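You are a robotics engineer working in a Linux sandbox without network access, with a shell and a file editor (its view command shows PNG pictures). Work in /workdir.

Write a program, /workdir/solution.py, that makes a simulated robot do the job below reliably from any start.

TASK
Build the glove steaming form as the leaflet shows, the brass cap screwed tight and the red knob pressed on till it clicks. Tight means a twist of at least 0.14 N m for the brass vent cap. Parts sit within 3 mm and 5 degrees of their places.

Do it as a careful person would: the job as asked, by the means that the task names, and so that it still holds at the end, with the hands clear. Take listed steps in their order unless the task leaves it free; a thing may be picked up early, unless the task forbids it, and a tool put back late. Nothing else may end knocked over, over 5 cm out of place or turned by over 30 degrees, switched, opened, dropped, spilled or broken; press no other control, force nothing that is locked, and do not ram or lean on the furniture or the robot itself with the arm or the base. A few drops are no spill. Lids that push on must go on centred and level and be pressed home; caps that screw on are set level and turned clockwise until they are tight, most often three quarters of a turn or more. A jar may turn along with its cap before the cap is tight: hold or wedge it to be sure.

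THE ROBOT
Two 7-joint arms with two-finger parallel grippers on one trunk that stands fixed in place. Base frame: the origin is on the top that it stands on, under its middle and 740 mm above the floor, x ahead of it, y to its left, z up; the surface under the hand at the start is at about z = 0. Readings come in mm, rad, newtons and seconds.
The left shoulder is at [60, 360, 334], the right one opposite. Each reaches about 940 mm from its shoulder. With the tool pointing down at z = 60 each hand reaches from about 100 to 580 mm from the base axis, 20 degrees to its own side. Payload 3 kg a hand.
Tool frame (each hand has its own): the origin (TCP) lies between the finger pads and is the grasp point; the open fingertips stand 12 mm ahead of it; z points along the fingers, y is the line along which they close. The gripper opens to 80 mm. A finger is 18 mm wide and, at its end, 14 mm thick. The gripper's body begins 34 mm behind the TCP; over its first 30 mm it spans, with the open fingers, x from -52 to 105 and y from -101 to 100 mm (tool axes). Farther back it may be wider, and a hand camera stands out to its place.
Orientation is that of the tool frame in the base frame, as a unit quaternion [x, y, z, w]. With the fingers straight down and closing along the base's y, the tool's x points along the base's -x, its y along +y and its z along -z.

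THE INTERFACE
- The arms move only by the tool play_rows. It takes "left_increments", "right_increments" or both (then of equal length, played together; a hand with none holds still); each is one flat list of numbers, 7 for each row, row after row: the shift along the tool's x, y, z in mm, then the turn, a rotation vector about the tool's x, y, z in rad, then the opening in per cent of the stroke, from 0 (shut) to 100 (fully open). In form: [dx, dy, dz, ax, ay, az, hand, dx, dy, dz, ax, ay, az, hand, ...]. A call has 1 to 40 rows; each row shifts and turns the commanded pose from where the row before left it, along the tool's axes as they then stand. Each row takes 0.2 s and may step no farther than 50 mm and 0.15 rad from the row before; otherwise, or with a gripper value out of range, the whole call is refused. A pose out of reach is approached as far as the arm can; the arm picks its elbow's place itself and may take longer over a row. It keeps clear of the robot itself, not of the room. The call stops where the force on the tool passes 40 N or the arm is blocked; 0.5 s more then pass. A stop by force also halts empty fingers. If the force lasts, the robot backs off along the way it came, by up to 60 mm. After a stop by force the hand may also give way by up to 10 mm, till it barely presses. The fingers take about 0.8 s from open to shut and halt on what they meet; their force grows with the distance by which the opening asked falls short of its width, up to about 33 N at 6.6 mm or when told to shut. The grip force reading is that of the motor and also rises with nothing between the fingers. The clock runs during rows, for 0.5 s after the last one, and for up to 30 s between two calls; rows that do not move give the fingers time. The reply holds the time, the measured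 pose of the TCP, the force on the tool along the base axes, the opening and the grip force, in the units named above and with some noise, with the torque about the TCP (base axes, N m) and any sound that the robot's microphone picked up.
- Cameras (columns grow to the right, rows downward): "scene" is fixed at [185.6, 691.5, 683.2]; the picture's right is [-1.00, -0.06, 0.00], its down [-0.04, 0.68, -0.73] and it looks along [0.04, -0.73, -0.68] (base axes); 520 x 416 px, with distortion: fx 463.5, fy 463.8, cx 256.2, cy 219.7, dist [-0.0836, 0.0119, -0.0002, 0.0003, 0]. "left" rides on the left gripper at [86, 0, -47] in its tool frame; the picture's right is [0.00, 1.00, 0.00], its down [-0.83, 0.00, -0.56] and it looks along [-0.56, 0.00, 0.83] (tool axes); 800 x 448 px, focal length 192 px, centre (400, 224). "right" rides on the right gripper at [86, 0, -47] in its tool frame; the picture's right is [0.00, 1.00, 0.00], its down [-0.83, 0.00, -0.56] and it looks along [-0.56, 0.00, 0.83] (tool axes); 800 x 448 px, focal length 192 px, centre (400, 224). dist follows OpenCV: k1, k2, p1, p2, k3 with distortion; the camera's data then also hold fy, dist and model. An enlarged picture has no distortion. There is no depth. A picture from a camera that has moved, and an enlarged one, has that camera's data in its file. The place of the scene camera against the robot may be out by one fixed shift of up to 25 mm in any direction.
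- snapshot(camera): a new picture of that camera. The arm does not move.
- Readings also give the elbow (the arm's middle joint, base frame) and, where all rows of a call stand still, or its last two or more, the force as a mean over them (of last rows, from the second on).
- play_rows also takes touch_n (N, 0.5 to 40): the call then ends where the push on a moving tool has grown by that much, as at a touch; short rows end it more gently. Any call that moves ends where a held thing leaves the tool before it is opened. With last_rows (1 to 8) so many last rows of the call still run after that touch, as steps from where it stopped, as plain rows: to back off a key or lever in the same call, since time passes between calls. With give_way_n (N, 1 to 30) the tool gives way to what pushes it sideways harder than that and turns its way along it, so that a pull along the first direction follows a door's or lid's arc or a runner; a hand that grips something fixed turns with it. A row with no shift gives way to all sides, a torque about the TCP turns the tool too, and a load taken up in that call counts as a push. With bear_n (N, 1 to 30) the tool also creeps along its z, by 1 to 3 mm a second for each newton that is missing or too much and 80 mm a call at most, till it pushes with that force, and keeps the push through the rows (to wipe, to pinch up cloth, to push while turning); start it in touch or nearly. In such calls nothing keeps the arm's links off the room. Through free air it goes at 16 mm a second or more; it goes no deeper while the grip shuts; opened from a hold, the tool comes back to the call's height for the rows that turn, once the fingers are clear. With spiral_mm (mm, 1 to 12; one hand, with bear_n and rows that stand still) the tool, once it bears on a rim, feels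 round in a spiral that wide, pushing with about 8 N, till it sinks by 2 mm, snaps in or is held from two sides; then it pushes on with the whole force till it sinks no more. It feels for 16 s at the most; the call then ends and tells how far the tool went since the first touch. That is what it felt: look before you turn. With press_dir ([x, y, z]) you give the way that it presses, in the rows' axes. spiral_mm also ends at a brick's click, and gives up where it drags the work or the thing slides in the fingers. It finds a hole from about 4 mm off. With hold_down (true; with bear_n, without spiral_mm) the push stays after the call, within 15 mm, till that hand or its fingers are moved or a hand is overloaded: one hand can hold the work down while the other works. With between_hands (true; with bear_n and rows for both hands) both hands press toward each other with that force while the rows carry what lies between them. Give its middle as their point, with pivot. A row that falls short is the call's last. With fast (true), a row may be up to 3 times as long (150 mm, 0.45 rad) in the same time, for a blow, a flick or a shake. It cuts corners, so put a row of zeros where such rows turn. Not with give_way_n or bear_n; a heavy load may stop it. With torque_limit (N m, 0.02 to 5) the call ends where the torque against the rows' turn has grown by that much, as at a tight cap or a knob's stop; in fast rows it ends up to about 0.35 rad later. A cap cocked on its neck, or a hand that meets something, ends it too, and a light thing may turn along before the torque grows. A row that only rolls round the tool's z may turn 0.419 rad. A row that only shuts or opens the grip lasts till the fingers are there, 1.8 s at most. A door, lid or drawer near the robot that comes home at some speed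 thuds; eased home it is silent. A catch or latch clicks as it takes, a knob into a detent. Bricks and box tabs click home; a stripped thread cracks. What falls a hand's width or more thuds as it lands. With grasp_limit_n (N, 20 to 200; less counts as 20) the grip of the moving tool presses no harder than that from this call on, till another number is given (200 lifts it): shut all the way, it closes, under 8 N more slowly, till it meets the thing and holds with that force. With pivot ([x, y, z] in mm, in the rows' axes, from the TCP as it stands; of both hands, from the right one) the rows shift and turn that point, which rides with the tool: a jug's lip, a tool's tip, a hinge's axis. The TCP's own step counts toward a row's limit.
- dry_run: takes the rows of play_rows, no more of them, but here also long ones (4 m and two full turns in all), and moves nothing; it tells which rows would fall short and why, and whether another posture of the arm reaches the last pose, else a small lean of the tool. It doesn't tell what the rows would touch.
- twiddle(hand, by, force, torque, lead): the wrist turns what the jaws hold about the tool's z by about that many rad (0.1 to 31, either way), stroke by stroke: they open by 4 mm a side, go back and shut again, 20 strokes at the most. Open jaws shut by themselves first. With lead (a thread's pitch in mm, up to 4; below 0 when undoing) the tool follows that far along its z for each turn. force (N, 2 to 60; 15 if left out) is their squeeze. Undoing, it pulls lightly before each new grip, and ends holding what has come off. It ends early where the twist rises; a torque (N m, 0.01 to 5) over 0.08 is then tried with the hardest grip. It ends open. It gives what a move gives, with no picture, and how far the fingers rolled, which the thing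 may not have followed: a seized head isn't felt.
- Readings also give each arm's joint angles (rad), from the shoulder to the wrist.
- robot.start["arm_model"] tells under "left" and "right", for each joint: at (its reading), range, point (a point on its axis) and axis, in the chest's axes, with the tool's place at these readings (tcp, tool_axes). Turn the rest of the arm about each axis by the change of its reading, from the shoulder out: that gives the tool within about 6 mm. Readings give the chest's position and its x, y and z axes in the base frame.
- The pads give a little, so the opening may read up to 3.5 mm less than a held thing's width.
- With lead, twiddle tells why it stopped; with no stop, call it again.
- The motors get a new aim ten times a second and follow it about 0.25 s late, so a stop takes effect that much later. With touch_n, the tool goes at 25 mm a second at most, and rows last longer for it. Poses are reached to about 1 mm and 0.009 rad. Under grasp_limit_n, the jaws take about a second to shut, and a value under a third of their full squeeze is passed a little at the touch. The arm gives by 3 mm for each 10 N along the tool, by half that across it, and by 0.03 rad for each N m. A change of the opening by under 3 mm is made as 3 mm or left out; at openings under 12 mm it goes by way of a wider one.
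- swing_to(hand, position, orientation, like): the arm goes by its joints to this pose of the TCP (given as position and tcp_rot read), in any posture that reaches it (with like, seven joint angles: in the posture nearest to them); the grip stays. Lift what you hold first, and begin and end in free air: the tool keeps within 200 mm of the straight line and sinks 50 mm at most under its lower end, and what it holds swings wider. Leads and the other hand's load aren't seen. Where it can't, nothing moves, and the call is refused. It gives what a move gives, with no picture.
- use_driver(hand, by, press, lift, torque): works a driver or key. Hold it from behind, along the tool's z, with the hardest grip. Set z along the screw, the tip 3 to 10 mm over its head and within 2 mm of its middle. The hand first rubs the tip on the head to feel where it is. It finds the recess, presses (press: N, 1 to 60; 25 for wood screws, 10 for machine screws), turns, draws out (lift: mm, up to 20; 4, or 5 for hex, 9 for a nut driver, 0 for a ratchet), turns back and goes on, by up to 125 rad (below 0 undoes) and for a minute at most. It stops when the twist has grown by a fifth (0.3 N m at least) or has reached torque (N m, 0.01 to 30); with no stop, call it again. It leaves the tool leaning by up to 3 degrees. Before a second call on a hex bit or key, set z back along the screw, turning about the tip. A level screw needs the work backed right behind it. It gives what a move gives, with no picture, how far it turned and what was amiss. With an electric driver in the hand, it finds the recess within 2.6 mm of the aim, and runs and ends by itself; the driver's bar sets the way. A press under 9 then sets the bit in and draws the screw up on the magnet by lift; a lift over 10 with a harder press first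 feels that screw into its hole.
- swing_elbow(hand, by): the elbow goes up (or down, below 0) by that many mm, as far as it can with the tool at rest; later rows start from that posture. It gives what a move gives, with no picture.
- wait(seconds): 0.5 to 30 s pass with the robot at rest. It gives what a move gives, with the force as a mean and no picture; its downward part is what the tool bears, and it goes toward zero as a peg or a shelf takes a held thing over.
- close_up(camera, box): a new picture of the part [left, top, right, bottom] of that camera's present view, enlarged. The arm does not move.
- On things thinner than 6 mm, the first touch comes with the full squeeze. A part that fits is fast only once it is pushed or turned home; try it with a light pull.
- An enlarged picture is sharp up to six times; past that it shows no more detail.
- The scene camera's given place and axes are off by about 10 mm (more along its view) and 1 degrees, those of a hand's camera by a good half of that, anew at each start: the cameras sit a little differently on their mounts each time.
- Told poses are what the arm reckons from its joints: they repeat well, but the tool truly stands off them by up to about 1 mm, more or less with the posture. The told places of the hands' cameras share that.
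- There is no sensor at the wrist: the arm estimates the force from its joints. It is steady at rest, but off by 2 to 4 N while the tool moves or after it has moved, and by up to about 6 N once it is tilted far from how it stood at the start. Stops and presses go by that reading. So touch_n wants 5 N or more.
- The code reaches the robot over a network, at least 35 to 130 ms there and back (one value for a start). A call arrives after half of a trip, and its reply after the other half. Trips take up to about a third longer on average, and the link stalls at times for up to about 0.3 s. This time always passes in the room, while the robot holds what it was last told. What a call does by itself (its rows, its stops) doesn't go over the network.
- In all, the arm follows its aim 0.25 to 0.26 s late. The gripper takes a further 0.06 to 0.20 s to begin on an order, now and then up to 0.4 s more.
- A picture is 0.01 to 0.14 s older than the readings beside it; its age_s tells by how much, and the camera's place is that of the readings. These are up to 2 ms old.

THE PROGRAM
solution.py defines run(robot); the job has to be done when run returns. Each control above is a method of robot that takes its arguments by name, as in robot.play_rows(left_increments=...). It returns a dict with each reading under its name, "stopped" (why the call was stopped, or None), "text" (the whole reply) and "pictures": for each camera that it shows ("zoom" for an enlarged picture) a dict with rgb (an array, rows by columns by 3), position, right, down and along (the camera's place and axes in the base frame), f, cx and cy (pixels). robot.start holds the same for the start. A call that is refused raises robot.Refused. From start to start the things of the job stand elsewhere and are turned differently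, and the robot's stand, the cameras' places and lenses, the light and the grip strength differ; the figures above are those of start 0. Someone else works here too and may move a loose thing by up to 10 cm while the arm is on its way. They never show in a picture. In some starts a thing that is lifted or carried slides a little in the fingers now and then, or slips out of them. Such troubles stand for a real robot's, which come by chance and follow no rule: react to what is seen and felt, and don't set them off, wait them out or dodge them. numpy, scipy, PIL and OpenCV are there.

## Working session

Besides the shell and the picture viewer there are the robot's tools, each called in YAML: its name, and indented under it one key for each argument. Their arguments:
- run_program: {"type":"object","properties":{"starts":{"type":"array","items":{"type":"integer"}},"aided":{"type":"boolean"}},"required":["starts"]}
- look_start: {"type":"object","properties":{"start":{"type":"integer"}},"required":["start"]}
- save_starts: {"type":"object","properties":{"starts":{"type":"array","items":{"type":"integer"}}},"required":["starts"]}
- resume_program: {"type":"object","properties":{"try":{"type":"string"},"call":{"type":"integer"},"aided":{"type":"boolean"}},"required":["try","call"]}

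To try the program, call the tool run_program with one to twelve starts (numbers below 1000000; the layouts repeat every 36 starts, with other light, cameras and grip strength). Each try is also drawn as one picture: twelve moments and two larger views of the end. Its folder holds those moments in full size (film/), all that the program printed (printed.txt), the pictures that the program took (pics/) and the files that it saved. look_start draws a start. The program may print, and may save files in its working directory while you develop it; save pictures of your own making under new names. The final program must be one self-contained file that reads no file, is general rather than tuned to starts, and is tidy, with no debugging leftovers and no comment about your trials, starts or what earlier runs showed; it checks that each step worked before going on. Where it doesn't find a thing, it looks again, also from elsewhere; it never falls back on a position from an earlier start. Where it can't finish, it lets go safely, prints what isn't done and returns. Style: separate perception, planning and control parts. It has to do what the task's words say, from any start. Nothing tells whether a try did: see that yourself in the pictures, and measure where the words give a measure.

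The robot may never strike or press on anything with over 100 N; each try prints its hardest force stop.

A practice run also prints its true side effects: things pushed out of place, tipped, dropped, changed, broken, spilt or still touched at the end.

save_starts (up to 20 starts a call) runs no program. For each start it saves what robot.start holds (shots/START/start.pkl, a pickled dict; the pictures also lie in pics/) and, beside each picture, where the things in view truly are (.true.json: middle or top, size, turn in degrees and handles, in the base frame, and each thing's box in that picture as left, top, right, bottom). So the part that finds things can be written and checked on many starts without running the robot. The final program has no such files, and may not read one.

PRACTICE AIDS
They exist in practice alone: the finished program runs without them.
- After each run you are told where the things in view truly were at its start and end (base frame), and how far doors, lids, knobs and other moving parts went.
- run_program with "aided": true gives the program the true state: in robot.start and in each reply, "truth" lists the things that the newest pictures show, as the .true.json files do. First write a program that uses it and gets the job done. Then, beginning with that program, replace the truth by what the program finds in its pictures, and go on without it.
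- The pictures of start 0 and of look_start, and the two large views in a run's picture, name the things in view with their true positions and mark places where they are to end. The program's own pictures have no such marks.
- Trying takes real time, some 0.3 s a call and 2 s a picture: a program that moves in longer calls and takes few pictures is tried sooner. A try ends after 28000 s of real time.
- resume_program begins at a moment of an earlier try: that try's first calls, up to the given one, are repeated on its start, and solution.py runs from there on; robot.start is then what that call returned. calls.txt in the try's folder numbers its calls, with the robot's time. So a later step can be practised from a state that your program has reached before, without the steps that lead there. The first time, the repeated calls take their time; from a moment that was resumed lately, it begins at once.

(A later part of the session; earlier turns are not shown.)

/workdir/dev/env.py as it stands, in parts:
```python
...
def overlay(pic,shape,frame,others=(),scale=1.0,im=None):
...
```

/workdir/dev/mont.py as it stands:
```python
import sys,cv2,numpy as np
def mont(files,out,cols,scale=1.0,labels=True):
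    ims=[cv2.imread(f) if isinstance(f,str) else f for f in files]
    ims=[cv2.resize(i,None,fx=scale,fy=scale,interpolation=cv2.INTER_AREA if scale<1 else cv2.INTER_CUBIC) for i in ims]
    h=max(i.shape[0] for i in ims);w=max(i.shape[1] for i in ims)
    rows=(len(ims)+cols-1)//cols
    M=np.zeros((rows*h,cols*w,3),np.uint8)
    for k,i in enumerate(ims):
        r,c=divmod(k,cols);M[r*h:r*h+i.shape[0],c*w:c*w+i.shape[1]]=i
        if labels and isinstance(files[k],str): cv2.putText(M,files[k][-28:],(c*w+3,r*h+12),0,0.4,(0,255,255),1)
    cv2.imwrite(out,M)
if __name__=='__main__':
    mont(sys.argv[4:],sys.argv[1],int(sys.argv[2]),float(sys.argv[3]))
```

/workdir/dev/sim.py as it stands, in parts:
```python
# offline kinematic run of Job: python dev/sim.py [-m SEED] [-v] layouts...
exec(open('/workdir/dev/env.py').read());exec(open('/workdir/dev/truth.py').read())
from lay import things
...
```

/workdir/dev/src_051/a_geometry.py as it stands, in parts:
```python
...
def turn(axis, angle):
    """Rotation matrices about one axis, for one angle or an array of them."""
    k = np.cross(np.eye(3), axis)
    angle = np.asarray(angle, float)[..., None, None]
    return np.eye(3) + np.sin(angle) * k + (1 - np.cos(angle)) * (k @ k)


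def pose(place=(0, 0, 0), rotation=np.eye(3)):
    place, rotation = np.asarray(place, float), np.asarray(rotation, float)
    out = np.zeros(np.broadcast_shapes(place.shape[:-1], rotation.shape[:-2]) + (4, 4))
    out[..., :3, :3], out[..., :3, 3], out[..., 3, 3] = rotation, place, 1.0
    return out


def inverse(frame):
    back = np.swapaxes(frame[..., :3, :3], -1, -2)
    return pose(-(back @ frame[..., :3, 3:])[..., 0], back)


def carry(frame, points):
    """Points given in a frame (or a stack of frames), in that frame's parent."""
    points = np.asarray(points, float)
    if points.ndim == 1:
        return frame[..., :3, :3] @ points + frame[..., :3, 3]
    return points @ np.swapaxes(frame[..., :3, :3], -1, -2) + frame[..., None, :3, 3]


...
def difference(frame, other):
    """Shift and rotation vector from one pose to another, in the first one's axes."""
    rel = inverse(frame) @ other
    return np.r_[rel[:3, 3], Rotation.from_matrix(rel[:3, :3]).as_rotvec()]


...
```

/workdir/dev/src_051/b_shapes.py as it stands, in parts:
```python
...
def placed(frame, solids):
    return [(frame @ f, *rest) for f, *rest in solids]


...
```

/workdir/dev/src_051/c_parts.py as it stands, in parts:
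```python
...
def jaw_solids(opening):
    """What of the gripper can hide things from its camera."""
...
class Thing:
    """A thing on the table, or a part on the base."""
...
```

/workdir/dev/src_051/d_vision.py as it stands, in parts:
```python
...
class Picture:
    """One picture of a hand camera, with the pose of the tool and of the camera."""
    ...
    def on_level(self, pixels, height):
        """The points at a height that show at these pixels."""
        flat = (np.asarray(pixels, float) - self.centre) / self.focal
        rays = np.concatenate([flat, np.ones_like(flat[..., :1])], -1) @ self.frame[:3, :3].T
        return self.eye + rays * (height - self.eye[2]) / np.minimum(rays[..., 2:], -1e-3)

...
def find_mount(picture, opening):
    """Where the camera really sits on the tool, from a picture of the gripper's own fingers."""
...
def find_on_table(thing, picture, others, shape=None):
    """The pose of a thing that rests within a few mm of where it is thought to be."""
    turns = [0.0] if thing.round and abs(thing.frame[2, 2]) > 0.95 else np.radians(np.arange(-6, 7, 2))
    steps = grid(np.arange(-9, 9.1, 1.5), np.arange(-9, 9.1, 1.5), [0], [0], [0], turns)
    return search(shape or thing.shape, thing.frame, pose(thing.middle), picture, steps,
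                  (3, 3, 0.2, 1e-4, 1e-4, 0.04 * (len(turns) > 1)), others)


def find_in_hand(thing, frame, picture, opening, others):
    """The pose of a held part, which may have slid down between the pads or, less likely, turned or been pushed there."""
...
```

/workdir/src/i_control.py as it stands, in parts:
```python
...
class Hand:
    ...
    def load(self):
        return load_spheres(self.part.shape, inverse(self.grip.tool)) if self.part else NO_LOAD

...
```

```bash
cd /workdir; cat dev/resume.py; cat dev/env.py; grep -n "STEPS" -A14 src/c_parts.py | head -40; cat src/d_vision.py
```

```text
exec(open('/workdir/dev/stub.py').read())
def resumed(robot,base,done):
    job=Job(robot);w=job.world;job.done=done
    w.base=Thing('base',pose((*base[:2],0),turn(Z,np.radians(base[2]))))
    w.mounted=[Thing(k,w.base.frame@pose(s)) for k,s,_ in STEPS[:done]]
    for h in job.hands.values(): h.open_to(80)
    job.prepare();return job
def say(h,tag): print(f'[{tag}]',h.tool[:3,3],'F',ST['F'],'w',h.width,h.stopped or '')
def snap(h,name,pts,border=30):
    p=h.look(pts,border);cv2.imwrite(name+'.png',p.rgb[...,::-1]);return p
def truth_of(robot,name):
    for cam in('scene','left','right'):
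        for t in robot.snapshot(camera=cam)['truth']:
            if t['name']==name: return {k:t[k] for k in('centre','yaw','tilt')}
def load_world(job,path):
    o=pickle.load(open(path,'rb'));w=job.world
    w.loose=[Thing(k,f) for k,f in o['loose']];w.move(w.base,o['base']);w.clutter,w.spots=FAR_SIDE,o['spots'];job.lost=False
import sys,glob,pickle,time,os
sys.path.insert(0,'/workdir/dev')
for _f in sorted(glob.glob('/workdir/src/*.py')): exec(compile(open(_f).read(),_f,'exec'))
from mont import mont
np.set_printoptions(precision=2,suppress=True,linewidth=170)
def overlay(pic,shape,frame,others=(),scale=1.0,im=None):
    if im is None: im=cv2.resize(pic.rgb[...,::-1].astype(np.uint8),None,fx=scale,fy=scale,interpolation=cv2.INTER_CUBIC)
    pts,tan=visible_edges(shape,frame,pic,others)
    if not len(pts): return im
    px,n=pic.across(carry(frame,pts),tan@frame[:3,:3].T)
    d,w=find_edges(pic,px,n,2)
    for p,dd,ww in zip(px,d,w):
        cv2.circle(im,tuple(np.round(((p+.5)*scale-.5)*8).astype(int)),10,(0,255,0) if abs(dd)<1.3 and ww>.3 else (255,0,255),-1,cv2.LINE_AA,3)
    return im
def load_pic(d):
    p=Picture.__new__(Picture);rgb=cv2.imdecode(d['png'],1)
    Picture.__init__(p,dict(right=X,down=Y,along=Z,f=d['focal'],cx=d['centre'][0]+.5,cy=d['centre'][1]+.5,rgb=rgb),np.zeros(3),np.eye(4));p.tool,p.frame=d['tool'],d['frame']
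    if 'blocked' in d: p.blocked=cv2.imdecode(d['blocked'],0)>0
    return p
def load_fit(run,n):
    o=pickle.load(open(f'/workdir/runs/{run}/s{n:03d}.pkl','rb'));o['shape']=Shape(o['shape'][0],[o['shape'][1]]);o['pic']=load_pic(o['pic']);return o
131:STEPS = [
132-    ("cap", (*STUD, 30.0), STUD_TOP - 30.0),
133-    ("knob", (*STEM, 32.0), STEM_TOP - 32.0),
134-    ("cuff", (0.0, POST_ROW, PLATE_TOP), POST_TOP - PLATE_TOP),
135-    ("palm", (0.0, POST_ROW, PALM_FOOT), POST_TOP - PALM_FOOT),
136-    ("thumb", (THUMB_SOCKET, POST_ROW, PALM_FOOT + STEP_HEIGHT - PEG), PEG),
137-    ("short finger", (SOCKETS[3], POST_ROW, FINGER_FOOT), PEG),
138-    ("medium finger", (SOCKETS[2], POST_ROW, FINGER_FOOT), PEG),
139-    ("medium finger", (SOCKETS[0], POST_ROW, FINGER_FOOT), PEG),
140-    ("long finger", (SOCKETS[1], POST_ROW, FINGER_FOOT), PEG),
141-]
142-
143-
144-def rests_for(kind):
145-    """The ways that a part can rest on a level face, each as its pose over the spot on which it rests."""
--
159:RESTS = {kind: rests_for(kind) for kind, _, _ in STEPS}
160-
161-# The half turns after which a part looks nearly the same.
162-TWINS = {kind: [pose(SHAPES[kind].middle, turn(axis, np.pi)) @ pose(-SHAPES[kind].middle) for axis in axes]
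163-         for kind, axes in (("cap", [X]), ("knob", [X]), ("cuff", [X, Y, Z]))}
164-
165-
166-class Thing:
167-    """A thing on the table, or a part on the base."""
168-
169-    def __init__(self, kind, frame, shape=None):
170-        self.kind, self.frame, self.shape = kind, frame, shape or SHAPES[kind]
171-
172-    @property
173-    def solids(self):

# =============================================================================
# Perception: pictures, and fitting shapes to them
# =============================================================================

_PITCH = turn(Y, -np.arcsin(0.5624))
MOUNT = pose((85.6, 0.0, -47.4), _PITCH @ turn(Z, np.pi / 2))      # the hand camera's told place on the tool
FOCAL, WIDTH, HEIGHT = 192.2, 800, 448
CLEAR = 0.5                 # the share of a thing's edges that has to show for it to count as seen
TONE = 100                  # one grey level, in tones: whole numbers in which the noise is about even
TONES = (np.sqrt(np.arange(256) + 8) * 16 * TONE).astype(np.uint16)
NUDGE_SIZES = np.array([0.02] * 3 + [2e-4] * 3)
NUDGES = np.array([nudge(step) for step in np.diag(NUDGE_SIZES)])


class Picture:
    """One picture of a hand camera, with the pose of the tool and of the camera."""

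    def __init__(self, shot, place, mount, near=()):
        axes = Rotation.from_matrix(np.c_[shot["right"], shot["down"], shot["along"]]).as_matrix()
        self.tool = pose(place, axes @ MOUNT[:3, :3].T)
        self.frame = self.tool @ mount
        self.focal, self.centre = shot["f"], np.array([shot["cx"], shot["cy"]]) - 0.5
        self.rgb = np.ascontiguousarray(shot["rgb"], np.uint8)
        self.size = np.array(self.rgb.shape[1::-1])
        self.tones = cv2.GaussianBlur(TONES[self.rgb], (0, 0), 0.7)
        self.slopes = (edge_field(self.tones, 1.0, 12.0 * TONE ** 2) * 1e4).astype(np.int16)
        self.blocked, self._blurred = self.cover(near), (0, None)

    @property
    def eye(self):
        return self.frame[:3, 3]

    @property
    def mount(self):
        return inverse(self.tool) @ self.frame

    def blurred(self, blur):
        """The slopes, spread by so many pixels."""
        if self._blurred[0] != blur:
            self._blurred = blur, cv2.GaussianBlur(self.slopes, (0, 0), blur)
        return self._blurred[1]

    def project(self, points):
        local = (points - self.eye) @ self.frame[:3, :3]
        return local[..., :2] / np.maximum(local[..., 2:], 1.0) * self.focal + self.centre

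    def across(self, points, tangents):
        """Where edge points show, and the direction across the edge there."""
        pixels = self.project(points)
        along = unit(self.project(points + 0.2 * tangents) - pixels)
        return pixels, along[..., ::-1] * (-1, 1)

    def shows(self, pixels, border=3):
        """Which pixels lie in the picture, and not on what is right before the lens."""
        inside = np.all((pixels > border) & (pixels < self.size - 1 - border), -1)
        inside[inside] = ~self.blocked[tuple(pixels[inside].astype(int).T[::-1])]
        return inside

    def scale(self, point):
        """Pixels for each mm at a point."""
        return self.focal / max((point - self.eye) @ self.frame[:3, 2], 1.0)

    def on_level(self, pixels, height):
        """The points at a height that show at these pixels."""
        flat = (np.asarray(pixels, float) - self.centre) / self.focal
        rays = np.concatenate([flat, np.ones_like(flat[..., :1])], -1) @ self.frame[:3, :3].T
        return self.eye + rays * (height - self.eye[2]) / np.minimum(rays[..., 2:], -1e-3)

    def cover(self, solids):
        """Which pixels show these solids."""
        mask = np.zeros(self.size[::-1], np.uint8)
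        for frame, half, _, _ in solids:
            corners = carry(frame, grid(*zip(-half, half)))
            if np.all((corners - self.eye) @ self.frame[:3, 2] > 1):
                cv2.fillConvexPoly(mask, cv2.convexHull(self.project(corners).astype(np.int32)), 1)
        return mask > 0


def edge_field(image, blur, faint):
    """For each pixel, the direction of the edge there as a doubled angle, and as long as the edge is clear."""
    field = np.zeros(image.shape[:2] + (2,), np.float32)
    for channel in cv2.split(image):
        gx, gy = (cv2.Sobel(channel, cv2.CV_32F, *order, scale=1 / 8) for order in ((1, 0), (0, 1)))
        field[..., 0] += gx * gx - gy * gy
        field[..., 1] += 2 * gx * gy
    field = cv2.GaussianBlur(field, (0, 0), blur)
    field /= cv2.magnitude(*cv2.split(field))[..., None] + np.float32(faint)
    return field


def join(first, second, axis):
    """Two pictures side by side, evened out in brightness along their seam."""
    ends = first.take([-2, -1], axis).mean(axis) + 1, second.take([0, 1], axis).mean(axis) + 1
    gain = np.sqrt(np.median(ends[1] / ends[0], axis=0))
    return np.concatenate([cv2.transform(first, np.diag(gain)), cv2.transform(second, np.diag(1 / gain))], axis)


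def sample(image, pixels):
    """An image's values at sub-pixel places."""
    flat = np.ascontiguousarray(pixels, np.float32).reshape(-1, 2)
    padded = np.resize(flat, (-(-max(len(flat), 1) // 1024) * 1024, 2)).reshape(-1, 1024, 2)
    values = cv2.remap(image, padded, None, cv2.INTER_LINEAR, borderMode=cv2.BORDER_CONSTANT)
    return values.reshape(padded.shape[0] * 1024, -1)[:len(flat)].reshape(pixels.shape[:-1] + image.shape[2:])


def visible_edges(shape, frame, picture, others=()):
    """Points and tangents of the edges that a picture should show, in the shape's frame."""
    back = inverse(frame)
    eye = carry(back, picture.eye)
    points, tangents = shape.rims(eye)
    pixels = picture.project(carry(frame, points))
    keep = np.flatnonzero(picture.shows(pixels) & (angle_between(tangents, eye - points) % np.pi > 0.1))
    keep = keep[shape.in_sight(points[keep], eye, placed(back, others))]
    keep = np.sort(keep[np.unique(pixels[keep] // 3 @ (1, 1e4), return_index=True)[1]])        # one for each few pixels
    return points[keep], tangents[keep]


def find_edges(picture, pixels, normals, reach):
    """Across each expected edge: how far off the nearest clear edge lies (pixels), and how clear it is (0 to 1)."""
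    offsets = np.arange(-np.ceil(reach) - 2, np.ceil(reach) + 2.1, 0.5)
    along = normals[:, ::-1] * (1, -1)
    spots = (pixels[:, None, None] + offsets[:, None, None] * normals[:, None, None]
             + np.arange(-2, 3)[:, None] * along[:, None, None])
    profile = sample(picture.tones, np.clip(spots, 0, picture.size - 1)).mean(2) / TONE
    slope = np.linalg.norm(profile[:, 2:] - profile[:, :-2], axis=2)
    left, middle, right = slope[:, :-2], slope[:, 1:-1], slope[:, 2:]
    clarity = middle ** 2 / (middle ** 2 + 3.0 ** 2)
    merit = ((middle >= left) & (middle > right)) * clarity * middle ** 0.3 * np.exp(-(offsets[2:-2] / reach) ** 2)
    rows, best = np.arange(len(pixels)), merit.argmax(1)
    a, b, c = left[rows, best], middle[rows, best], right[rows, best]
    found = offsets[2:-2][best] + np.clip(0.25 * (a - c) / np.minimum(a - 2 * b + c, -1e-6), -0.3, 0.3)
    field = sample(picture.slopes, pixels + found[:, None] * normals)
    aligned = np.sum(unit(field.astype(float)) * doubled(normals), 1) > 0.5
    return found, clarity[rows, best] * aligned * (merit[rows, best] > 0)


def doubled(normals):
    return np.stack([normals[..., 0] ** 2 - normals[..., 1] ** 2, 2 * normals[..., 0] * normals[..., 1]], -1)


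def edge_scores(shape, frame, shifts, picture, blur, others=()):
    """How well the shape's edges lie on those of the picture, for each of many poses near a frame."""
    points, tangents = visible_edges(shape, frame, picture, others)
    if len(points) < 8:
        return np.zeros(len(shifts))
    every = max(1, len(points) // 90)
    points, tangents = points[::every], tangents[::every]
    _, normals = picture.across(carry(frame, points), tangents @ frame[:3, :3].T)
    field = sample(picture.blurred(blur), picture.project(carry(shifts, points)))
    return np.sum(field * doubled(normals), -1).mean(1)


class Fit:
    """A pose found in pictures, and the share of the expected edges that were really there."""

    def __init__(self, frame, share=0.0, count=0):
        self.frame, self.share, self.count = frame, share, count

    @property
    def merit(self):
        """The edge points that were there, less those that were not."""
        return self.count * (2 - 1 / self.share) if self.count else -np.inf


def measure(shape, frame, picture, reach, others=()):
    """For each edge point: how it would move in the picture with a nudge of the shape and with one of the tool,
    how far off the picture's edge lies, and how clear that is."""
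    points, tangents = visible_edges(shape, frame, picture, others)
    pixels, normals = picture.across(carry(frame, points), tangents @ frame[:3, :3].T)
    moves = np.concatenate([frame @ NUDGES, picture.tool @ inverse(NUDGES) @ inverse(picture.tool) @ frame])
    rates = np.sum((picture.project(carry(moves, points)) - pixels) * normals, -1).T / np.tile(NUDGE_SIZES, 2)
    return (rates, *find_edges(picture, pixels, normals, reach))


def solve(rates, misses, weights, reach, drift, spread):
    """The step that best takes away the misses, heedless of stray ones and held back by a prior."""
    step, spread = np.zeros(len(drift)), np.maximum(spread, 1e-6)
    for width in np.geomspace(reach, max(0.6, reach / 4), 5):
        trusted = rates.T * weights / (1 + ((misses - rates @ step) / width) ** 2) ** 2
        step = np.linalg.solve(trusted @ rates + np.diag(spread ** -2.0), trusted @ misses - drift / spread ** 2)
    return step


def fit(shape, frame, pictures, spread, reach=(8, 5, 3, 2, 2), others=()):
    """Move a shape till its edges lie on those in the pictures.

    spread tells how far it may be from the first pose: three shifts and three turns in its own axes."""
    first, result = frame, Fit(frame)
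    for pixels_off in reach:
        measures = [measure(shape, frame, picture, pixels_off, others) for picture in pictures]
        rates, misses, weights = map(np.concatenate, zip(*measures))
        if len(misses) < 8:
            return Fit(frame)
        step = solve(rates[:, :6], misses, weights, pixels_off, difference(first, frame), spread)
        frame = frame @ nudge(step)
        good = (np.abs(misses - rates[:, :6] @ step) < 1.3) & (weights > 0.3)
        result = Fit(frame, good.mean(), good.sum())
    return result


def find_mount(picture, opening):
    """Where the camera really sits on the tool, from a picture of the gripper's own fingers."""
    jaws = jaw_edges(opening)
    shifts = grid(np.arange(-18, 19), np.arange(-18, 19), np.arange(-30, 31, 2.5)) @ picture.frame[:3, :3].T
    guesses = shifted(np.repeat(picture.tool[None], len(shifts), 0), shifts)
    guess = guesses[edge_scores(jaws, picture.tool, guesses, picture, 2.5).argmax()]
    return fit(jaws, guess, [picture], (9, 9, 9, 0.03, 0.03, 0.03), (6, 4, 3, 2, 2))


def search(shape, frame, axes, picture, steps, spread, others):
    """Fit a shape near a pose, starting from the best of many steps away from it.

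    The steps and the spread count along the axes of a pose of their own."""
    local = shape.at(inverse(axes) @ frame)
    guesses = axes @ pose(steps[:, :3], Rotation.from_rotvec(steps[:, 3:]).as_matrix())
    scores = edge_scores(local, axes, guesses, picture, max(2.0, 0.8 * picture.scale(axes[:3, 3])), others)
    reach = np.geomspace(max(4.0, 1.5 * picture.scale(axes[:3, 3])), 2, 4).tolist() + [2]
    found, other = (fit(local, guess, [picture], spread, reach, others) for guess in (axes, guesses[scores.argmax()]))
    if other.count > 1.15 * found.count + 2 and other.share > found.share + 0.1:
        found = other
    found.frame = found.frame @ inverse(axes) @ frame
    return found


def find_on_table(thing, picture, others, shape=None):
    """The pose of a thing that rests within a few mm of where it is thought to be."""
    turns = [0.0] if thing.round and abs(thing.frame[2, 2]) > 0.95 else np.radians(np.arange(-6, 7, 2))
    steps = grid(np.arange(-9, 9.1, 1.5), np.arange(-9, 9.1, 1.5), [0], [0], [0], turns)
    return search(shape or thing.shape, thing.frame, pose(thing.middle), picture, steps,
                  (3, 3, 0.2, 1e-4, 1e-4, 0.04 * (len(turns) > 1)), others)


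def find_in_hand(thing, frame, picture, opening, others):
    """The pose of a held part, which may have slid down between the pads or, less likely, turned or been pushed there."""
    def looseness(there):
        return max(distance(placed(there, shape.solids), pads).min(), 0)

    shape, up = CLOSE_SHAPES[thing.kind], picture.tool[2, :3]
    pads = carry(picture.tool, grid((-7, 0, 7), (-opening / 2, opening / 2), (-4, 3, 10)))
    axes = picture.tool @ pose(rotation=turn(Y, np.arctan2(-up[0], -up[2])))
    spread, best = (0.7, 0.5, 2.0, 0.008, 0.015, 0.008), None
    steps = grid((-1.5, 0, 1.5), [0], np.arange(-3, 3.1), [0], np.radians((-3, 0, 3)), [0])
    for slide in range(0, 31, 5):
        found = search(shape, shifted(frame, slide * axes[:3, 2]), axes, picture, steps, spread, others)
        if not best or found.share > best.share + 0.08 and found.merit > best.merit and looseness(found.frame) < looseness(frame) + 0.5:
            best = found
        if best.share > 0.87:
            return best
    steps = grid(np.arange(-6, 6.1, 1.5), [0], np.arange(-6, 6.1, 1.5), [0], np.radians(np.arange(-16, 17, 4)), [0])
    found = search(shape, best.frame, axes, picture, steps, spread, others)
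    return found if found.share > best.share + 0.2 and found.merit > best.merit else best


def find_seated(thing, picture, others):
    """The pose of a part on the form, which may stand proud of its place."""
    steps = grid([0], [0], np.arange(-2, 14.1, 1.0), [0], [0], [0])
    return search(thing.shape, thing.frame, pose(thing.frame[:3, 3]), picture, steps, (0.7, 0.7, 4, 0.015, 0.015, 0.008), others)


def fit_best(thing, guesses, pictures, spread, supports, others):
    """Fit a part from the best of some guesses (score, pose of its middle); only poses in which it is borne count."""
    best = Fit(thing.frame)
    for _, frame in sorted(guesses, key=lambda guess: -guess[0])[:12]:
        axes = pose(frame[:3, 3])
        local = inverse(axes) @ frame @ pose(-thing.shape.middle)
        found = fit(thing.shape.at(local), axes, pictures, spread, (7, 5, 3, 2, 2), supports + others)
        found.frame = found.frame @ local
        there = Thing(thing.kind, found.frame)
        if found.merit > best.merit and there.gap(supports) > -4 and there.gap(supports + others) < 4:
            best = found
    return best


def find_level(thing, pictures, supports, others):
    """The pose of a part that rests in any of its ways on the table or the plate, within about 25 mm of its place."""
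    shape, guesses = thing.shape.at(pose(-thing.shape.middle)), []
    spots = thing.middle * (1, 1, 0) + grid(np.arange(-27, 28, 3), np.arange(-27, 28, 3), [0])
    spots[distance(supports, spots + 18 * Z, 5.0) < 0, 2] = PLATE_TOP
    for rest in RESTS[thing.kind].values():
        places = spots + carry(rest, thing.shape.middle)[2] * Z
        for way in np.radians(np.arange(0, 1 if thing.round and abs(rest[2, 2]) > 0.9 else 360, 10)):
            frames = pose(places, turn(Z, way) @ rest[:3, :3])
            scores = sum(edge_scores(shape, frames[len(frames) // 2], frames, picture, 2.5) for picture in pictures)
            guesses.append((scores.max(), frames[scores.argmax()]))
    return fit_best(thing, guesses, pictures, (4, 4, 0, 0, 0, 0.1), supports, others)


def find_leaning(thing, pictures, supports, others):
    """The pose of a part that leans in any way, within about 25 mm of its place."""
    shape, spot, guesses = thing.shape.at(pose(-thing.shape.middle)), thing.middle, []
    attitudes = [turn(Z, way) @ turn(Y, lean) @ turn(Z, spin) for lean in np.linspace(0, np.pi, 9)
                 for spin in np.arange(0, 6.2, 7 if thing.round else 2 * np.pi / max(1, round(16 * np.sin(lean))))
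                 for way in np.radians(np.arange(0, 360, 10 if thing.round else 15))]
    for picture in pictures[:2]:
        across = grid(np.arange(-27, 28, 3), np.arange(-27, 28, 3), [0]) @ picture.frame[:3, :3].T
        along, matches = np.outer(np.arange(-36, 37, 3), unit(picture.eye - spot)), []
        for rotation in attitudes:
            scores = edge_scores(shape, pose(spot, rotation), pose(spot + across, rotation), picture, 2.5)
            matches.append((scores.max(), spot + across[scores.argmax()], rotation))
        for _, place, rotation in sorted(matches, key=lambda match: -match[0])[:30]:
            frames = pose(place + along, rotation)
            scores = sum(edge_scores(shape, pose(place, rotation), frames, each, 2.5) for each in pictures)
            guesses.append((scores.max(), frames[scores.argmax()]))
    return fit_best(thing, guesses, pictures, (4, 4, 4, 0.15, 0.15, 0.15), supports, others)


def adjust_cameras(things, views):
    """Correct the cameras' places, so that all pictures agree on where the things are.

    views gives for each camera its picture of the gripper's open fingers, then its pictures of the table.
    They all share the camera's error on its mount; each of the latter has a small one of its own."""
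    unknowns, spread, measures = things + sum(views, []), [(9, 9, 0, 0, 0, 0.1)] * len(things), []
    for close, *pictures in views:
        spread += [(2, 2, 2, 0.02, 0.02, 0.02)] + [(0.1, 0.1, 0.1, 2e-4, 2e-4, 2e-4)] * len(pictures)
        for thing, picture in [(None, close)] + [(thing, picture) for thing in things for picture in pictures]:
            found = find_on_table(thing, picture, ()) if thing else Fit(close.tool, 1.0)
            rates, misses, weights = measure(thing.shape if thing else jaw_edges(80.0), found.frame, picture, 2)
            whole = np.zeros((len(misses), len(unknowns), 6))
            whole[:, unknowns.index(close)] = whole[:, unknowns.index(picture)] = rates[:, 6:]
            if thing:
                whole[:, unknowns.index(thing)] = rates[:, :6]
                misses -= rates[:, :6] @ difference(found.frame, thing.frame)
            measures.append((whole.reshape(-1, 6 * len(unknowns)), misses, weights * (found.share > 1.2 * CLEAR)))
    steps = solve(*map(np.concatenate, zip(*measures)), 8, np.zeros(6 * len(unknowns)), np.ravel(spread)).reshape(-1, 6)
    for close, *pictures in views:
        for picture in [close] + pictures:
            step = steps[unknowns.index(close)] + (picture is not close) * steps[unknowns.index(picture)]
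            picture.frame = picture.tool @ nudge(step) @ picture.mount
```

```bash
cd /workdir; export OMP_NUM_THREADS=1 OPENBLAS_NUM_THREADS=1; cat dev/pics.py; head -20 runs/051_start192/calls.txt; ls runs/051_start192/pics | head -20; cat runs/051_start192/pics/088_*.json | head -50; grep -n "STUD\b\|STUD_TOP" src/c_parts.py
```

```text
# python dev/pics.py RUN CALL... -> dev/m.png : the close_ups of these calls
import sys,glob,json,cv2;sys.path.insert(0,'/workdir/dev')
from mont import mont
r=sys.argv[1];C=[int(l.split()[0]) for l in open(f'/workdir/runs/{r}/calls.txt') if 'close_up' in l];P=sorted(glob.glob(f'/workdir/runs/{r}/pics/*zoom.png'),key=lambda f:int(f.split('/')[-1].split('_')[0]));ims=[]
for n in map(int,sys.argv[2:]):
    f=P[C.index(n)];im=cv2.imread(f);j=json.load(open(f[:-3]+'json'));print(n,j['position'],j['along'],j['right']);cv2.putText(im,str(n),(4,24),0,.9,(0,255,255),2);ims.append(im)
mont(ims,'/workdir/dev/m.png',2 if len(ims)<=6 else 3,.8 if len(ims)<=6 else .6)
1 2.0 s play_rows
2 3.5 s play_rows
3 3.6 s close_up
4 4.2 s close_up
5 7.6 s swing_to
6 9.2 s swing_to
7 9.2 s close_up
8 9.3 s close_up
9 9.4 s close_up
10 9.5 s close_up
11 11.7 s swing_to
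12 11.7 s close_up
13 11.8 s close_up
14 11.9 s close_up
15 12.0 s close_up
16 14.9 s swing_to
17 17.7 s swing_to
18 20.9 s swing_to
19 21.0 s close_up
20 21.1 s close_up
000_left.json
000_left.png
000_right.json
000_right.png
000_scene.json
000_scene.png
003_zoom.json
003_zoom.png
004_zoom.json
004_zoom.png
008_zoom.json
008_zoom.png
009_zoom.json
009_zoom.png
010_zoom.json
010_zoom.png
011_zoom.json
011_zoom.png
013_zoom.json
013_zoom.png
{"position": [226.2, -197.4, 170.9], "right": [0.5007, 0.8656, 0.0009], "down": [0.8505, -0.4918, -0.1864], "along": [-0.1609, 0.094, -0.9825], "f": 467.7, "cx": 413.1, "cy": 35.8, "age_s": 0.047}11:STEM, STUD = (-68.0, -40.0), (68.0, -40.0)
12:STEM_TOP, STUD_TOP = 42.0, 39.0
31:    for (x, y), nut, shoulder, size, end, top in ((STEM, 14, 31.6, 5.8, 5, STEM_TOP), (STUD, 19.3, 29.6, 9.8, 7.7, STUD_TOP)):
132:    ("cap", (*STUD, 30.0), STUD_TOP - 30.0),
```

```bash
cd /workdir; export OMP_NUM_THREADS=1 OPENBLAS_NUM_THREADS=1; cat > dev/t_192.py <<'EOF'
exec(open('/workdir/dev/env.py').read())
import json
r='051_start192'
C=[int(l.split()[0]) for l in open(f'/workdir/runs/{r}/calls.txt') if 'close_up' in l];P=sorted(glob.glob(f'/workdir/runs/{r}/pics/*zoom.png'),key=lambda f:int(f.split('/')[-1].split('_')[0]))
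def shot(n):
    f=P[C.index(n)];j=json.load(open(f[:-3]+'json'));j['rgb']=cv2.imread(f)[...,::-1];return j
def pic(n,mount,near=None):
    j=shot(n);R=Rotation.from_matrix(np.c_[j['right'],j['down'],j['along']]).as_matrix();T=pose(j['position'],R)@inverse(MOUNT)
    return Picture(j,T[:3,3],mount,placed(T,jaw_solids(near)) if near else ())
p=pic(3,MOUNT);f=find_mount(p,80);m=inverse(f.frame)@p.frame;print('mount',f.share,difference(MOUNT,m)*[1,1,1,57,57,57])
p=pic(67,m,80);cap=Thing('cap',pose(p.on_level(np.array([403,220]),16)*(1,1,0)),CLOSE_SHAPES['cap']);f=find_on_table(cap,p,[]);print('loose',f.frame[:3,3],f.share,f.count)
ims=[overlay(p,cap.shape,f.frame)]
base=Thing('base',pose((218,88,0),turn(Z,np.radians(128))))
for n in (77,80,88):
    p=pic(n,m)
    guess=pose(p.tool[:3,3]-(0,0,15))
    for dz in (-15,-12,-9):
      guess=pose(p.tool[:3,3]+(0,0,dz))
      f=find_in_hand(Thing('cap',guess),guess,p,27.3,placed(p.tool,jaw_solids(27.3)));print(n,p.tool[:3,3],'held',f.frame[:3,3]-p.tool[:3,3],f.frame[:3,2],f.share,f.count)
    ims.append(overlay(p,cap.shape,f.frame,placed(p.tool,jaw_solids(27.3))))
for n,w in ((81,27.3),(97,80)):
    p=pic(n,m,w);h=placed(pose(p.tool[:3,3]-(0,0,15)),SHAPES['cap'].solids) if w<50 else []
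    f=find_on_table(base,p,h);print(n,f.frame[:3,3],carry(f.frame,np.array([68,-40,30.])),f.share,f.count);ims.append(overlay(p,base.shape,f.frame,h))
mont(ims,'/workdir/dev/m.png',2,1)
EOF
python dev/t_192.py
```

```text
mount 0.9425287356321839 [ 3.4   5.55 -7.57  0.63 -0.22  0.49]
loose [ 246.72 -209.5    -0.08] 0.8717948717948718 34
77 [ 249.67 -210.89   76.87] held [ -0.76   0.57 -20.88] [-0.01  0.    1.  ] 0.90625 29
77 [ 249.67 -210.89   76.87] held [ -0.3    0.37 -20.77] [-0.04  0.02  1.  ] 0.9259259259259259 25
77 [ 249.67 -210.89   76.87] held [ -0.77   0.58 -20.8 ] [-0.01  0.    1.  ] 0.90625 29
80 [208.36 165.1   94.46] held [ -0.69   0.29 -21.4 ] [-0.01  0.    1.  ] 0.9166666666666666 33
80 [208.36 165.1   94.46] held [ -0.2    0.15 -19.62] [-0.05  0.02  1.  ] 0.896551724137931 26
80 [208.36 165.1   94.46] held [ -0.83   0.35 -21.09] [-0.  0.  1.] 0.8823529411764706 30
88 [208.85 164.96  64.48] held [ -0.79   0.28 -21.4 ] [-0.01  0.    1.  ] 0.9090909090909091 30
88 [208.85 164.96  64.48] held [ -0.24   0.03 -21.36] [-0.05  0.02  1.  ] 0.8518518518518519 23
88 [208.85 164.96  64.48] held [ -0.23  -0.01 -21.68] [-0.05  0.02  1.  ] 1.0 27
81 [216.98  86.63   0.03] [206.62 164.84  30.03] 0.8701298701298701 67
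97 [217.43  87.03   0.02] [207.63 165.31  30.02] 0.8660714285714286 97
```

View /workdir/dev/m.png

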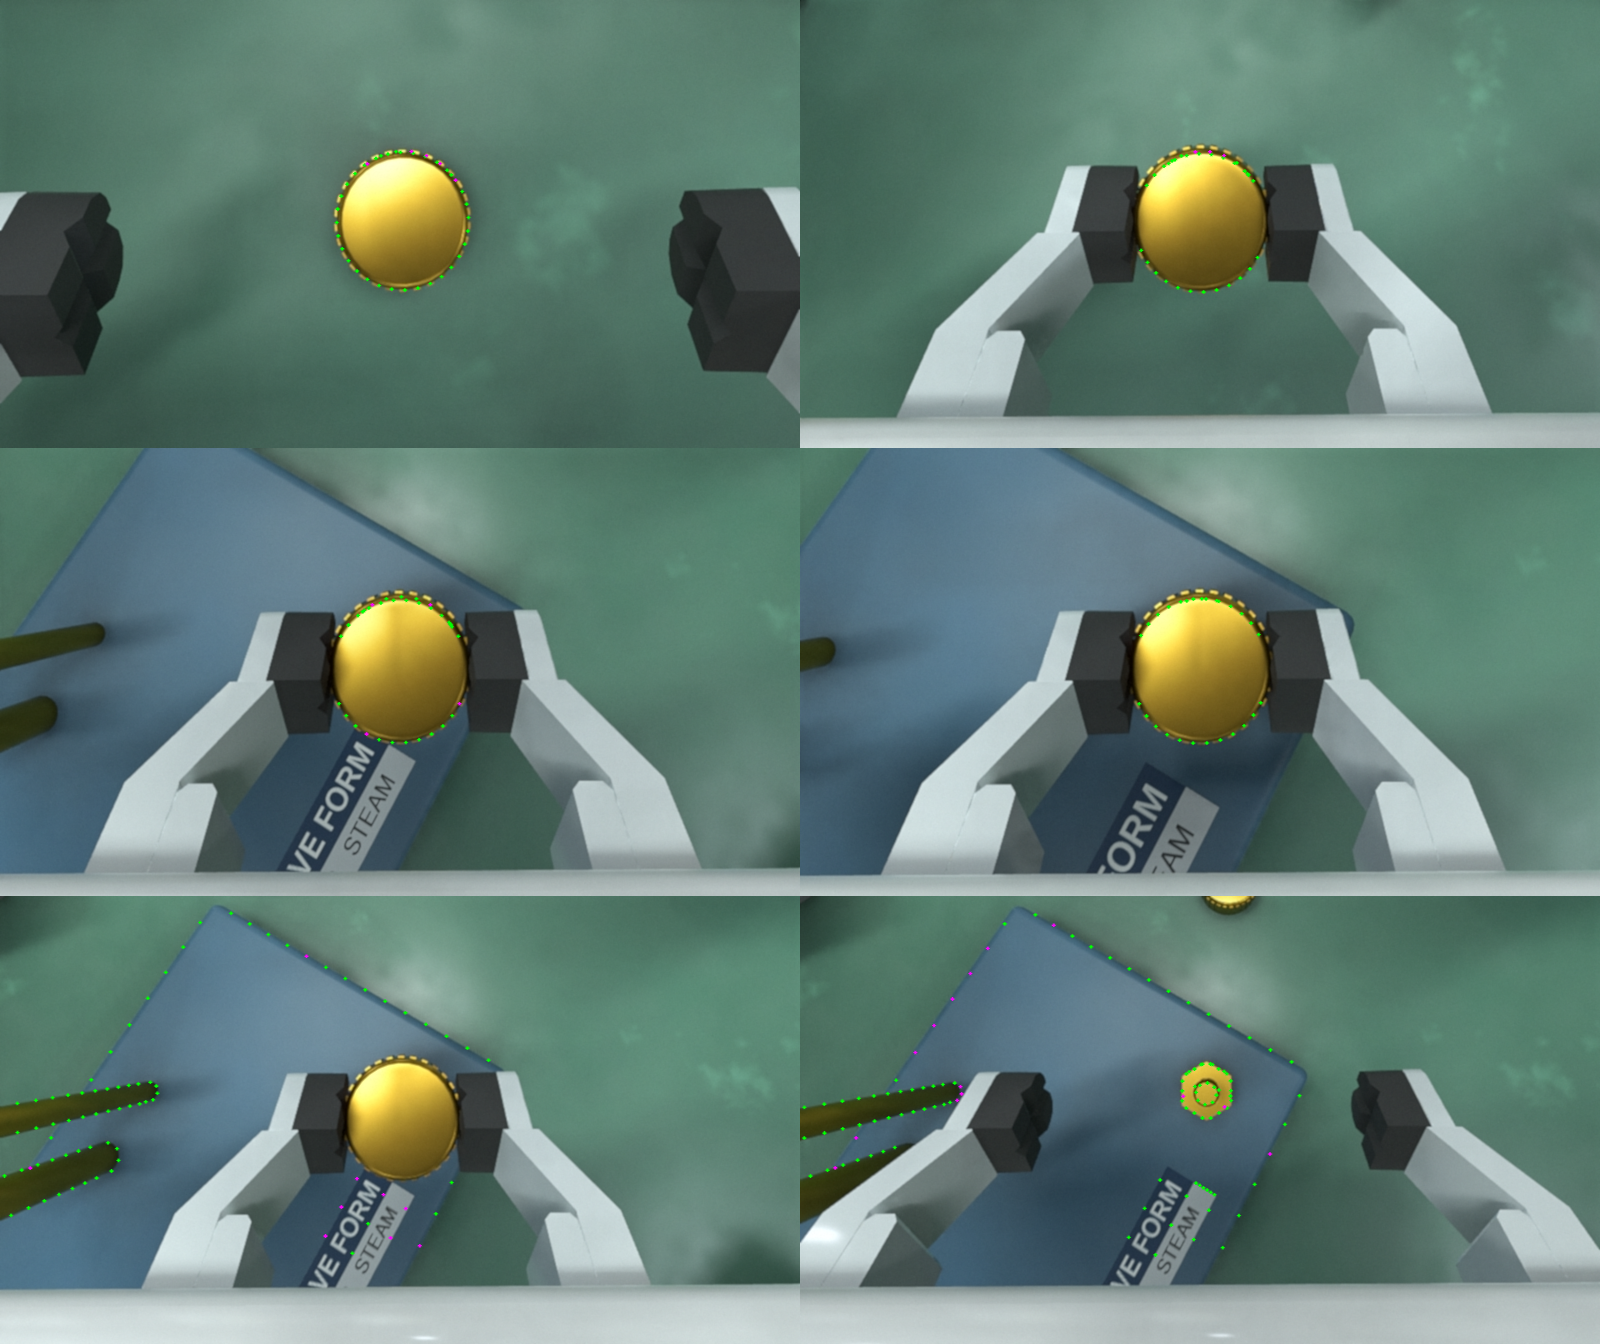

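```bash
cd /workdir; cat src/b_shapes.py; sed -n 1,130p src/c_parts.py
```

```text
# =============================================================================
# Shapes: solids (for clearance and hiding) and edges (for seeing)
# =============================================================================


def solid(centre, size, corner=0.0, edge=0.0, rotation=np.eye(3)):
    """A box whose upright corners and whose top and bottom edges may be rounded."""
    return [(pose(centre, rotation), np.array(size) / 2, corner, edge)]


def rod(x, y, low, high, diameter, edge=0.0):
    return solid((x, y, (low + high) / 2), (diameter, diameter, high - low), diameter / 2, edge)


def placed(frame, solids):
    return [(frame @ f, *rest) for f, *rest in solids]


def distance(solids, points, reach=np.inf):
    """Signed distance from each point to the nearest solid, where that is less than reach."""
    flat = points.reshape(-1, 3)
    out = np.full(len(flat), reach, float)
    if not len(flat):
        return out.reshape(points.shape[:-1])
    columns = np.ascontiguousarray(flat.T)
    low, high = columns.min(1), columns.max(1)
    for frame, half, corner, edge in solids:
        centre, extent = frame[:3, 3], np.abs(frame[:3, :3]) @ half + reach
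        if np.any(centre - extent > high) or np.any(centre + extent < low):
            continue
        near = np.flatnonzero(np.abs(columns[2] - centre[2]) < extent[2])
        for axis in (1, 0):
            near = near[np.abs(columns[axis, near] - centre[axis]) < extent[axis]]
        local = np.abs((flat[near] - centre) @ frame[:3, :3]) - half
        level = _outside(local[:, 0] + corner, local[:, 1] + corner) - corner
        out[near] = np.minimum(out[near], _outside(level + edge, local[:, 2] + edge) - edge)
    return out.reshape(points.shape[:-1])


def _outside(a, b):
    return np.hypot(np.maximum(a, 0), np.maximum(b, 0)) + np.minimum(np.maximum(a, b), 0)


# An edge is a set of rows: point, tangent and the radius by which the edge is rounded.

def line(start, end, count, radius=0.0):
    start, end = np.array(start, float), np.array(end, float)
    shares = (np.arange(count)[:, None] + 0.5) / count
    return np.c_[start + (end - start) * shares, np.tile(np.r_[unit(end - start), radius], (count, 1))]


def loop(corners, count, radius=0.0):
    return np.vstack([line(a, b, count, radius) for a, b in zip(corners, np.roll(corners, -1, 0))])


def rectangle(x0, x1, y0, y1, z, count, radius=0.0):
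    return loop([(x0, y0, z), (x1, y0, z), (x1, y1, z), (x0, y1, z)], count, radius)


def oval(x, y, z, length, width, count, radius=0.0, power=2.0):
    angles = (np.arange(count) + 0.5) * 2 * np.pi / count

    def at(a):
        span = (np.abs(np.cos(a)) ** power + np.abs(np.sin(a)) ** power) ** (-1 / power)
        return np.c_[x + span * np.cos(a) * length / 2, y + span * np.sin(a) * width / 2, np.full(count, z)]

    return np.c_[at(angles), unit(at(angles + 0.01) - at(angles - 0.01)), np.full(count, radius)]


def ring(x, y, z, diameter, count, radius=0.0):
    return oval(x, y, z, diameter - 2 * radius, diameter - 2 * radius, count, radius)


def ball(centre, diameter, count):
    k = np.arange(count) + 0.5
    height, angle = k / count, k * 2.39996
    level = np.sqrt(1 - height ** 2)
    return np.c_[np.tile(centre, (count, 1)), level * np.cos(angle), level * np.sin(angle), height,
                 np.full(count, diameter / 2)]


class Shape:
    """The solids and edges of a thing, in its own frame."""

    def __init__(self, solids, edges):
        self.solids, self.edges = solids, np.vstack(edges)

    @property
    def height(self):
        return max(frame[2, 3] + half[2] for frame, half, _, _ in self.solids)

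    @property
    def middle(self):
        return (self.edges[:, :3].min(0) + self.edges[:, :3].max(0)) / 2

    def at(self, frame):
        edges = np.c_[carry(frame, self.edges[:, :3]), self.edges[:, 3:6] @ frame[:3, :3].T, self.edges[:, 6]]
        return Shape(placed(frame, self.solids), [edges])

    def __add__(self, other):
        return Shape(self.solids + other.solids, [self.edges, other.edges])

    def rims(self, eye):
        """Each edge as the eye sees it: two sides of a rounded one."""
        rounded = np.flatnonzero(self.edges[:, 6] > 0)
        edges = self.edges[np.r_[:len(self.edges), rounded]]
        sides = np.r_[np.ones(len(self.edges)), -np.ones(len(rounded))][:, None]
        centres, tangents, radii = edges[:, :3], edges[:, 3:6], edges[:, 6:]
        sight = eye - centres
        across = sight - tangents * np.sum(sight * tangents, 1, keepdims=True)
        lean = radii / np.maximum(np.linalg.norm(across, axis=1, keepdims=True), 1.1 * radii + 1e-6)
        normals = sides * unit(np.cross(tangents, sight)) * np.sqrt(1 - lean ** 2) + unit(across) * lean
        return centres + radii * normals, tangents

    def in_sight(self, points, eye, others=()):
        """Which points are hidden neither by the shape itself nor by the other solids."""
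        steps = np.r_[0.0, 0.8, 1.6, 3, 5, 8:50:4, 52:130:7, 132:260:10]
        rays = points[:, None] + unit(eye - points)[:, None] * steps[:, None]
        inside = steps < np.linalg.norm(eye - points, axis=1, keepdims=True) - 25
        seen = np.all((distance(self.solids, rays, 1.0) > -0.25) | ~inside, 1)
        return seen & np.all((distance(others, rays, 2.0) > 1.0) | ~inside, 1)



# =============================================================================
# The parts, as the leaflet shows them. Each frame lies in the middle of the
# part's underside; the base has its label toward -y and the thick post toward -x.
# =============================================================================

PLATE_TOP, POST_TOP, PEG = 24.0, 97.0, 16.0
POSTS = ((-14.0, 12.0), (15.0, 8.0))        # x and diameter
POST_ROW = 50.0
STEM, STUD = (-68.0, -40.0), (68.0, -40.0)
STEM_TOP, STUD_TOP = 42.0, 39.0
CUFF_HEIGHT, PALM_HEIGHT, STEP_HEIGHT, RACK_HEIGHT = 45.0, 82.0, 40.0, 22.0
SOCKETS, THUMB_SOCKET = (-30.0, -10.0, 10.0, 30.0), -54.0
RACK_HOLES = (-90.0, -45.0, 0.0, 45.0, 90.0)


def hexagon(x, y, z, width, count):
    angles = np.pi / 2 + np.arange(6) * np.pi / 3
    return loop(np.c_[x + width / 3 ** 0.5 * np.cos(angles), y + width / 3 ** 0.5 * np.sin(angles), np.full(6, z)], count)


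def base_shape():
    solids = solid((0, 0, 12), (190, 150, 24), 4, 4)
    edges = [rectangle(-91, 91, -71, 71, 20, 14, 4), rectangle(-91, 91, -71, 71, 4, 6, 4),
             rectangle(-35.2, 35.2, -63.1, -53.1, 24.1, 6), line((-35, -41.1, 24.1), (35, -41.1, 24.1), 6)]
    for x, size in POSTS:
        solids += rod(x, POST_ROW, PLATE_TOP, POST_TOP, size - 0.3, 2.5)
        edges += [line((x, POST_ROW, 27), (x, POST_ROW, 93), 12, size / 2 - 0.15),
                  ring(x, POST_ROW, POST_TOP - 0.3, size - 3, 10), ring(x, POST_ROW, PLATE_TOP, size - 0.3, 8)]
    for (x, y), nut, shoulder, size, end, top in ((STEM, 14, 31.6, 5.8, 5, STEM_TOP), (STUD, 19.3, 29.6, 9.8, 7.7, STUD_TOP)):
        solids += rod(x, y, PLATE_TOP, shoulder, nut) + rod(x, y, PLATE_TOP, top - 0.3, size, 1.5)
        edges += [hexagon(x, y, shoulder, nut, 3), hexagon(x, y, PLATE_TOP, nut, 2), ring(x, y, top - 0.3, end, 8),
                  line((x, y, shoulder + 1), (x, y, top - 2), 3, size / 2)]
    return Shape(solids, edges)


def cuff_shape():
    solids = solid((0, 0, 22.5), (62, 30, 45), 13) + solid((0, 0, 10), (65, 35, 20), 16)
    edges = [oval(0, 0, CUFF_HEIGHT, 62.1, 30.1, 48, power=3), oval(0, 0, 0, 68, 38, 20, power=3)]
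    edges += [ring(x, 0, z, size + 0.4, 16) for x, size in POSTS for z in (0, CUFF_HEIGHT)]
    edges += [line((x, 0, z - 1), (x, 0, z + 1), 1, 18.8 - z / 11.5) for x in (-15.8, 15.8) for z in range(5, 41, 5)]
    return Shape(solids, edges)


def palm_shape():
    solids = (solid((0, 0, 58), (81, 23.8, 48), 1.2, 1.2) + solid((0, 0, 20), (62, 23.8, 40), 1.2, 1.2)
              + solid((-48, 0, 34.3), (35.6, 23.8, 11.4), 1.2, 1.2) + solid((-35, 0, 25), (30, 23.8, 14), 1.2, 1.2))
    edges = [rectangle(-39.3, 39.3, -10.7, 10.7, PALM_HEIGHT - 1.2, 10, 1.2), ring(THUMB_SOCKET, 0, STEP_HEIGHT, 8.5, 12),
             rectangle(-64.6, -39.3, -10.7, 10.7, STEP_HEIGHT - 1.2, 5, 1.2), rectangle(-30, 29, -10.7, 10.7, 1.2, 4, 1.2),
             line((-64.6, -10.7, 29.6), (-64.6, 10.7, 29.6), 5, 1.2)]
    edges += [ring(x, 0, PALM_HEIGHT, 8.5, 12) for x in SOCKETS]
    for y in (-10.7, 10.7):
        edges += [line((x, y, 44), (x, y, 78), 6, 1.2) for x in (-39.3, 39.3)] + [line((-64.6, y, 31), (-64.6, y, 38), 2, 1.2)]
        edges += [line((39.3, y, 37), (29.5, y, 0), 4, 1.2), line((-64.6, y, 29.6), (-30.7, y, 1.2), 4, 1.2)]
    return Shape(solids, edges)


def vents_shape():
    """Some of the steam holes in the palm's faces; they only show from near by."""
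    face = Shape([], [ring(x, z, 0, 2.4, 4) for x, z in grid((-24, 0, 24), (23, 45, 67))])
    return face.at(pose(12 * Y, turn(X, np.pi / 2))) + face.at(pose(-12 * Y, turn(X, np.pi / 2)))


def digit_shape(size, length):
    solids = rod(0, 0, PEG, length - size / 2, size) + rod(0, 0, length - size, length, size, size / 2) + rod(0, 0, 0, PEG, 8, 1.5)
    return Shape(solids, [line((0, 0, PEG + 1), (0, 0, length - size / 2), 12, size / 2), ball((0, 0, length - size / 2), size, 26),
                          ring(0, 0, PEG, size, 14), line((0, 0, 2), (0, 0, PEG), 4, 3.9), ring(0, 0, 0.3, 6, 6)])


def disc_shape(size, low, high, hub, bore):
    edges = [ring(0, 0, high - 1.2, size, 32, 1.2), ring(0, 0, low + 0.5, size, 24, 0.5), ring(0, 0, 0, bore, 16),
             line((0, 0, low + 2), (0, 0, high - 2), 3, size / 2)]
    return Shape(rod(0, 0, low, high, size, 1.2) + rod(0, 0, 0, high - 2, hub, 1.2), edges + [ring(0, 0, 0, hub, 10)] * (low > 0))


def rack_shape():
    return Shape(solid((0, 0, 11), (230, 50, RACK_HEIGHT)),
                 [rectangle(-115, 115, -25, 25, z, 14) for z in (0, RACK_HEIGHT)]
                 + [ring(x, 0, RACK_HEIGHT, 9.2, 10) for x in RACK_HOLES[1::2]])


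def leaflet_shape():
    """A folded card that stands like a tent, its printed side toward -y."""
    ridge, solids = np.array([0, 50.0, 265.0]), solid((0, 0, 1), (420, 193, 2))
    for foot in (-96.5 * Y, 96.5 * Y):
        side = ridge - foot
        solids += solid(foot * 0.98 + side / 2, (420, 4, np.linalg.norm(side)), rotation=turn(X, -np.arctan2(side[1], side[2])))
    return Shape(solids, [loop([(-210, -96.5, 2), (210, -96.5, 2), ridge + 210 * X, ridge - 210 * X], 24)])


def jaw_edges(opening):
    """The clear edges of the gripper's own two fingers, in the tool's frame."""
    edges = np.vstack([
        line((7.47, 1, 10.77), (7.47, 13.5, 10.77), 14), line((8.83, 9.44, -5), (8.83, 9.44, 6), 10),
        line((8.72, 14.38, -5), (8.72, 14.38, 6), 10), line((-8.77, 0.5, -5.51), (-8.77, 7.5, -5.51), 10),
        line((-8, 8.02, -5.96), (8, 8.02, -5.96), 12), line((-8.3, -0.03, -5.5), (-3.8, -0.03, -5.5), 5),
        line((9.01, 16.39, -7.25), (10.19, 23.79, -20.08), 14), line((-9.06, 8.77, -7.32), (-10.05, 15.54, -19.1), 12)])
    edges[:, 1] += opening / 2
    return Shape([], [edges, edges * (1, -1, 1, 1, -1, 1, 1)])


def jaw_solids(opening):
    """What of the gripper can hide things from its camera."""
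    solids = solid((0, 0, -57), (42, 204, 46))
    for side in (-1, 1):
        for y, z, size in ((7.2, 3, (17.5, 14.4, 18)), (14, -10, (19, 12, 9)), (19, -18, (21, 13, 9)), (19, -28, (21, 15, 12))):
            solids += solid((0, side * (opening / 2 + y), z), size)
    return solids


# What of the robot stands on the table: the camera pole and the feet of the two arms.
POLE = (rod(0, 0, 0, 45, 110) + solid((-5, 0, 60), (90, 60, 50), 15) + solid((-16, 0, 92), (188, 54, 16), 6)
        + solid((-98, 0, 477), (64, 64, 800), 32, rotation=turn(Y, -0.22)))
ARM_FEET = [part for y in (-360, 360) for part in
            rod(60, y, 0, 140, 156) + rod(60, y, 0, 390, 124) + solid((0, y, 12), (180, 220, 24), 15)]

SHAPES = {
    "base": base_shape(), "rack": rack_shape(), "cuff": cuff_shape(), "palm": palm_shape(),
    "cap": disc_shape(28, 0, 16, 20, 10), "knob": disc_shape(32, 6, 18, 14, 6), "thumb": digit_shape(22, 70),
    "short finger": digit_shape(17, 63), "medium finger": digit_shape(17, 80), "long finger": digit_shape(17, 94),
    "leaflet": leaflet_shape(),
}
CLOSE_SHAPES = {**SHAPES, "palm": SHAPES["palm"] + vents_shape()}
DIGITS = {"thumb": (22.0, 70.0), "short finger": (17.0, 63.0), "medium finger": (17.0, 80.0), "long finger": (17.0, 94.0)}
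DISCS = {"cap": 28.0, "knob": 32.0}
PALM_FOOT = PLATE_TOP + CUFF_HEIGHT
FINGER_FOOT = PALM_FOOT + PALM_HEIGHT - PEG

# The leaflet's steps: the kind of part, its place on the base, and how far above that it first meets the work.
```

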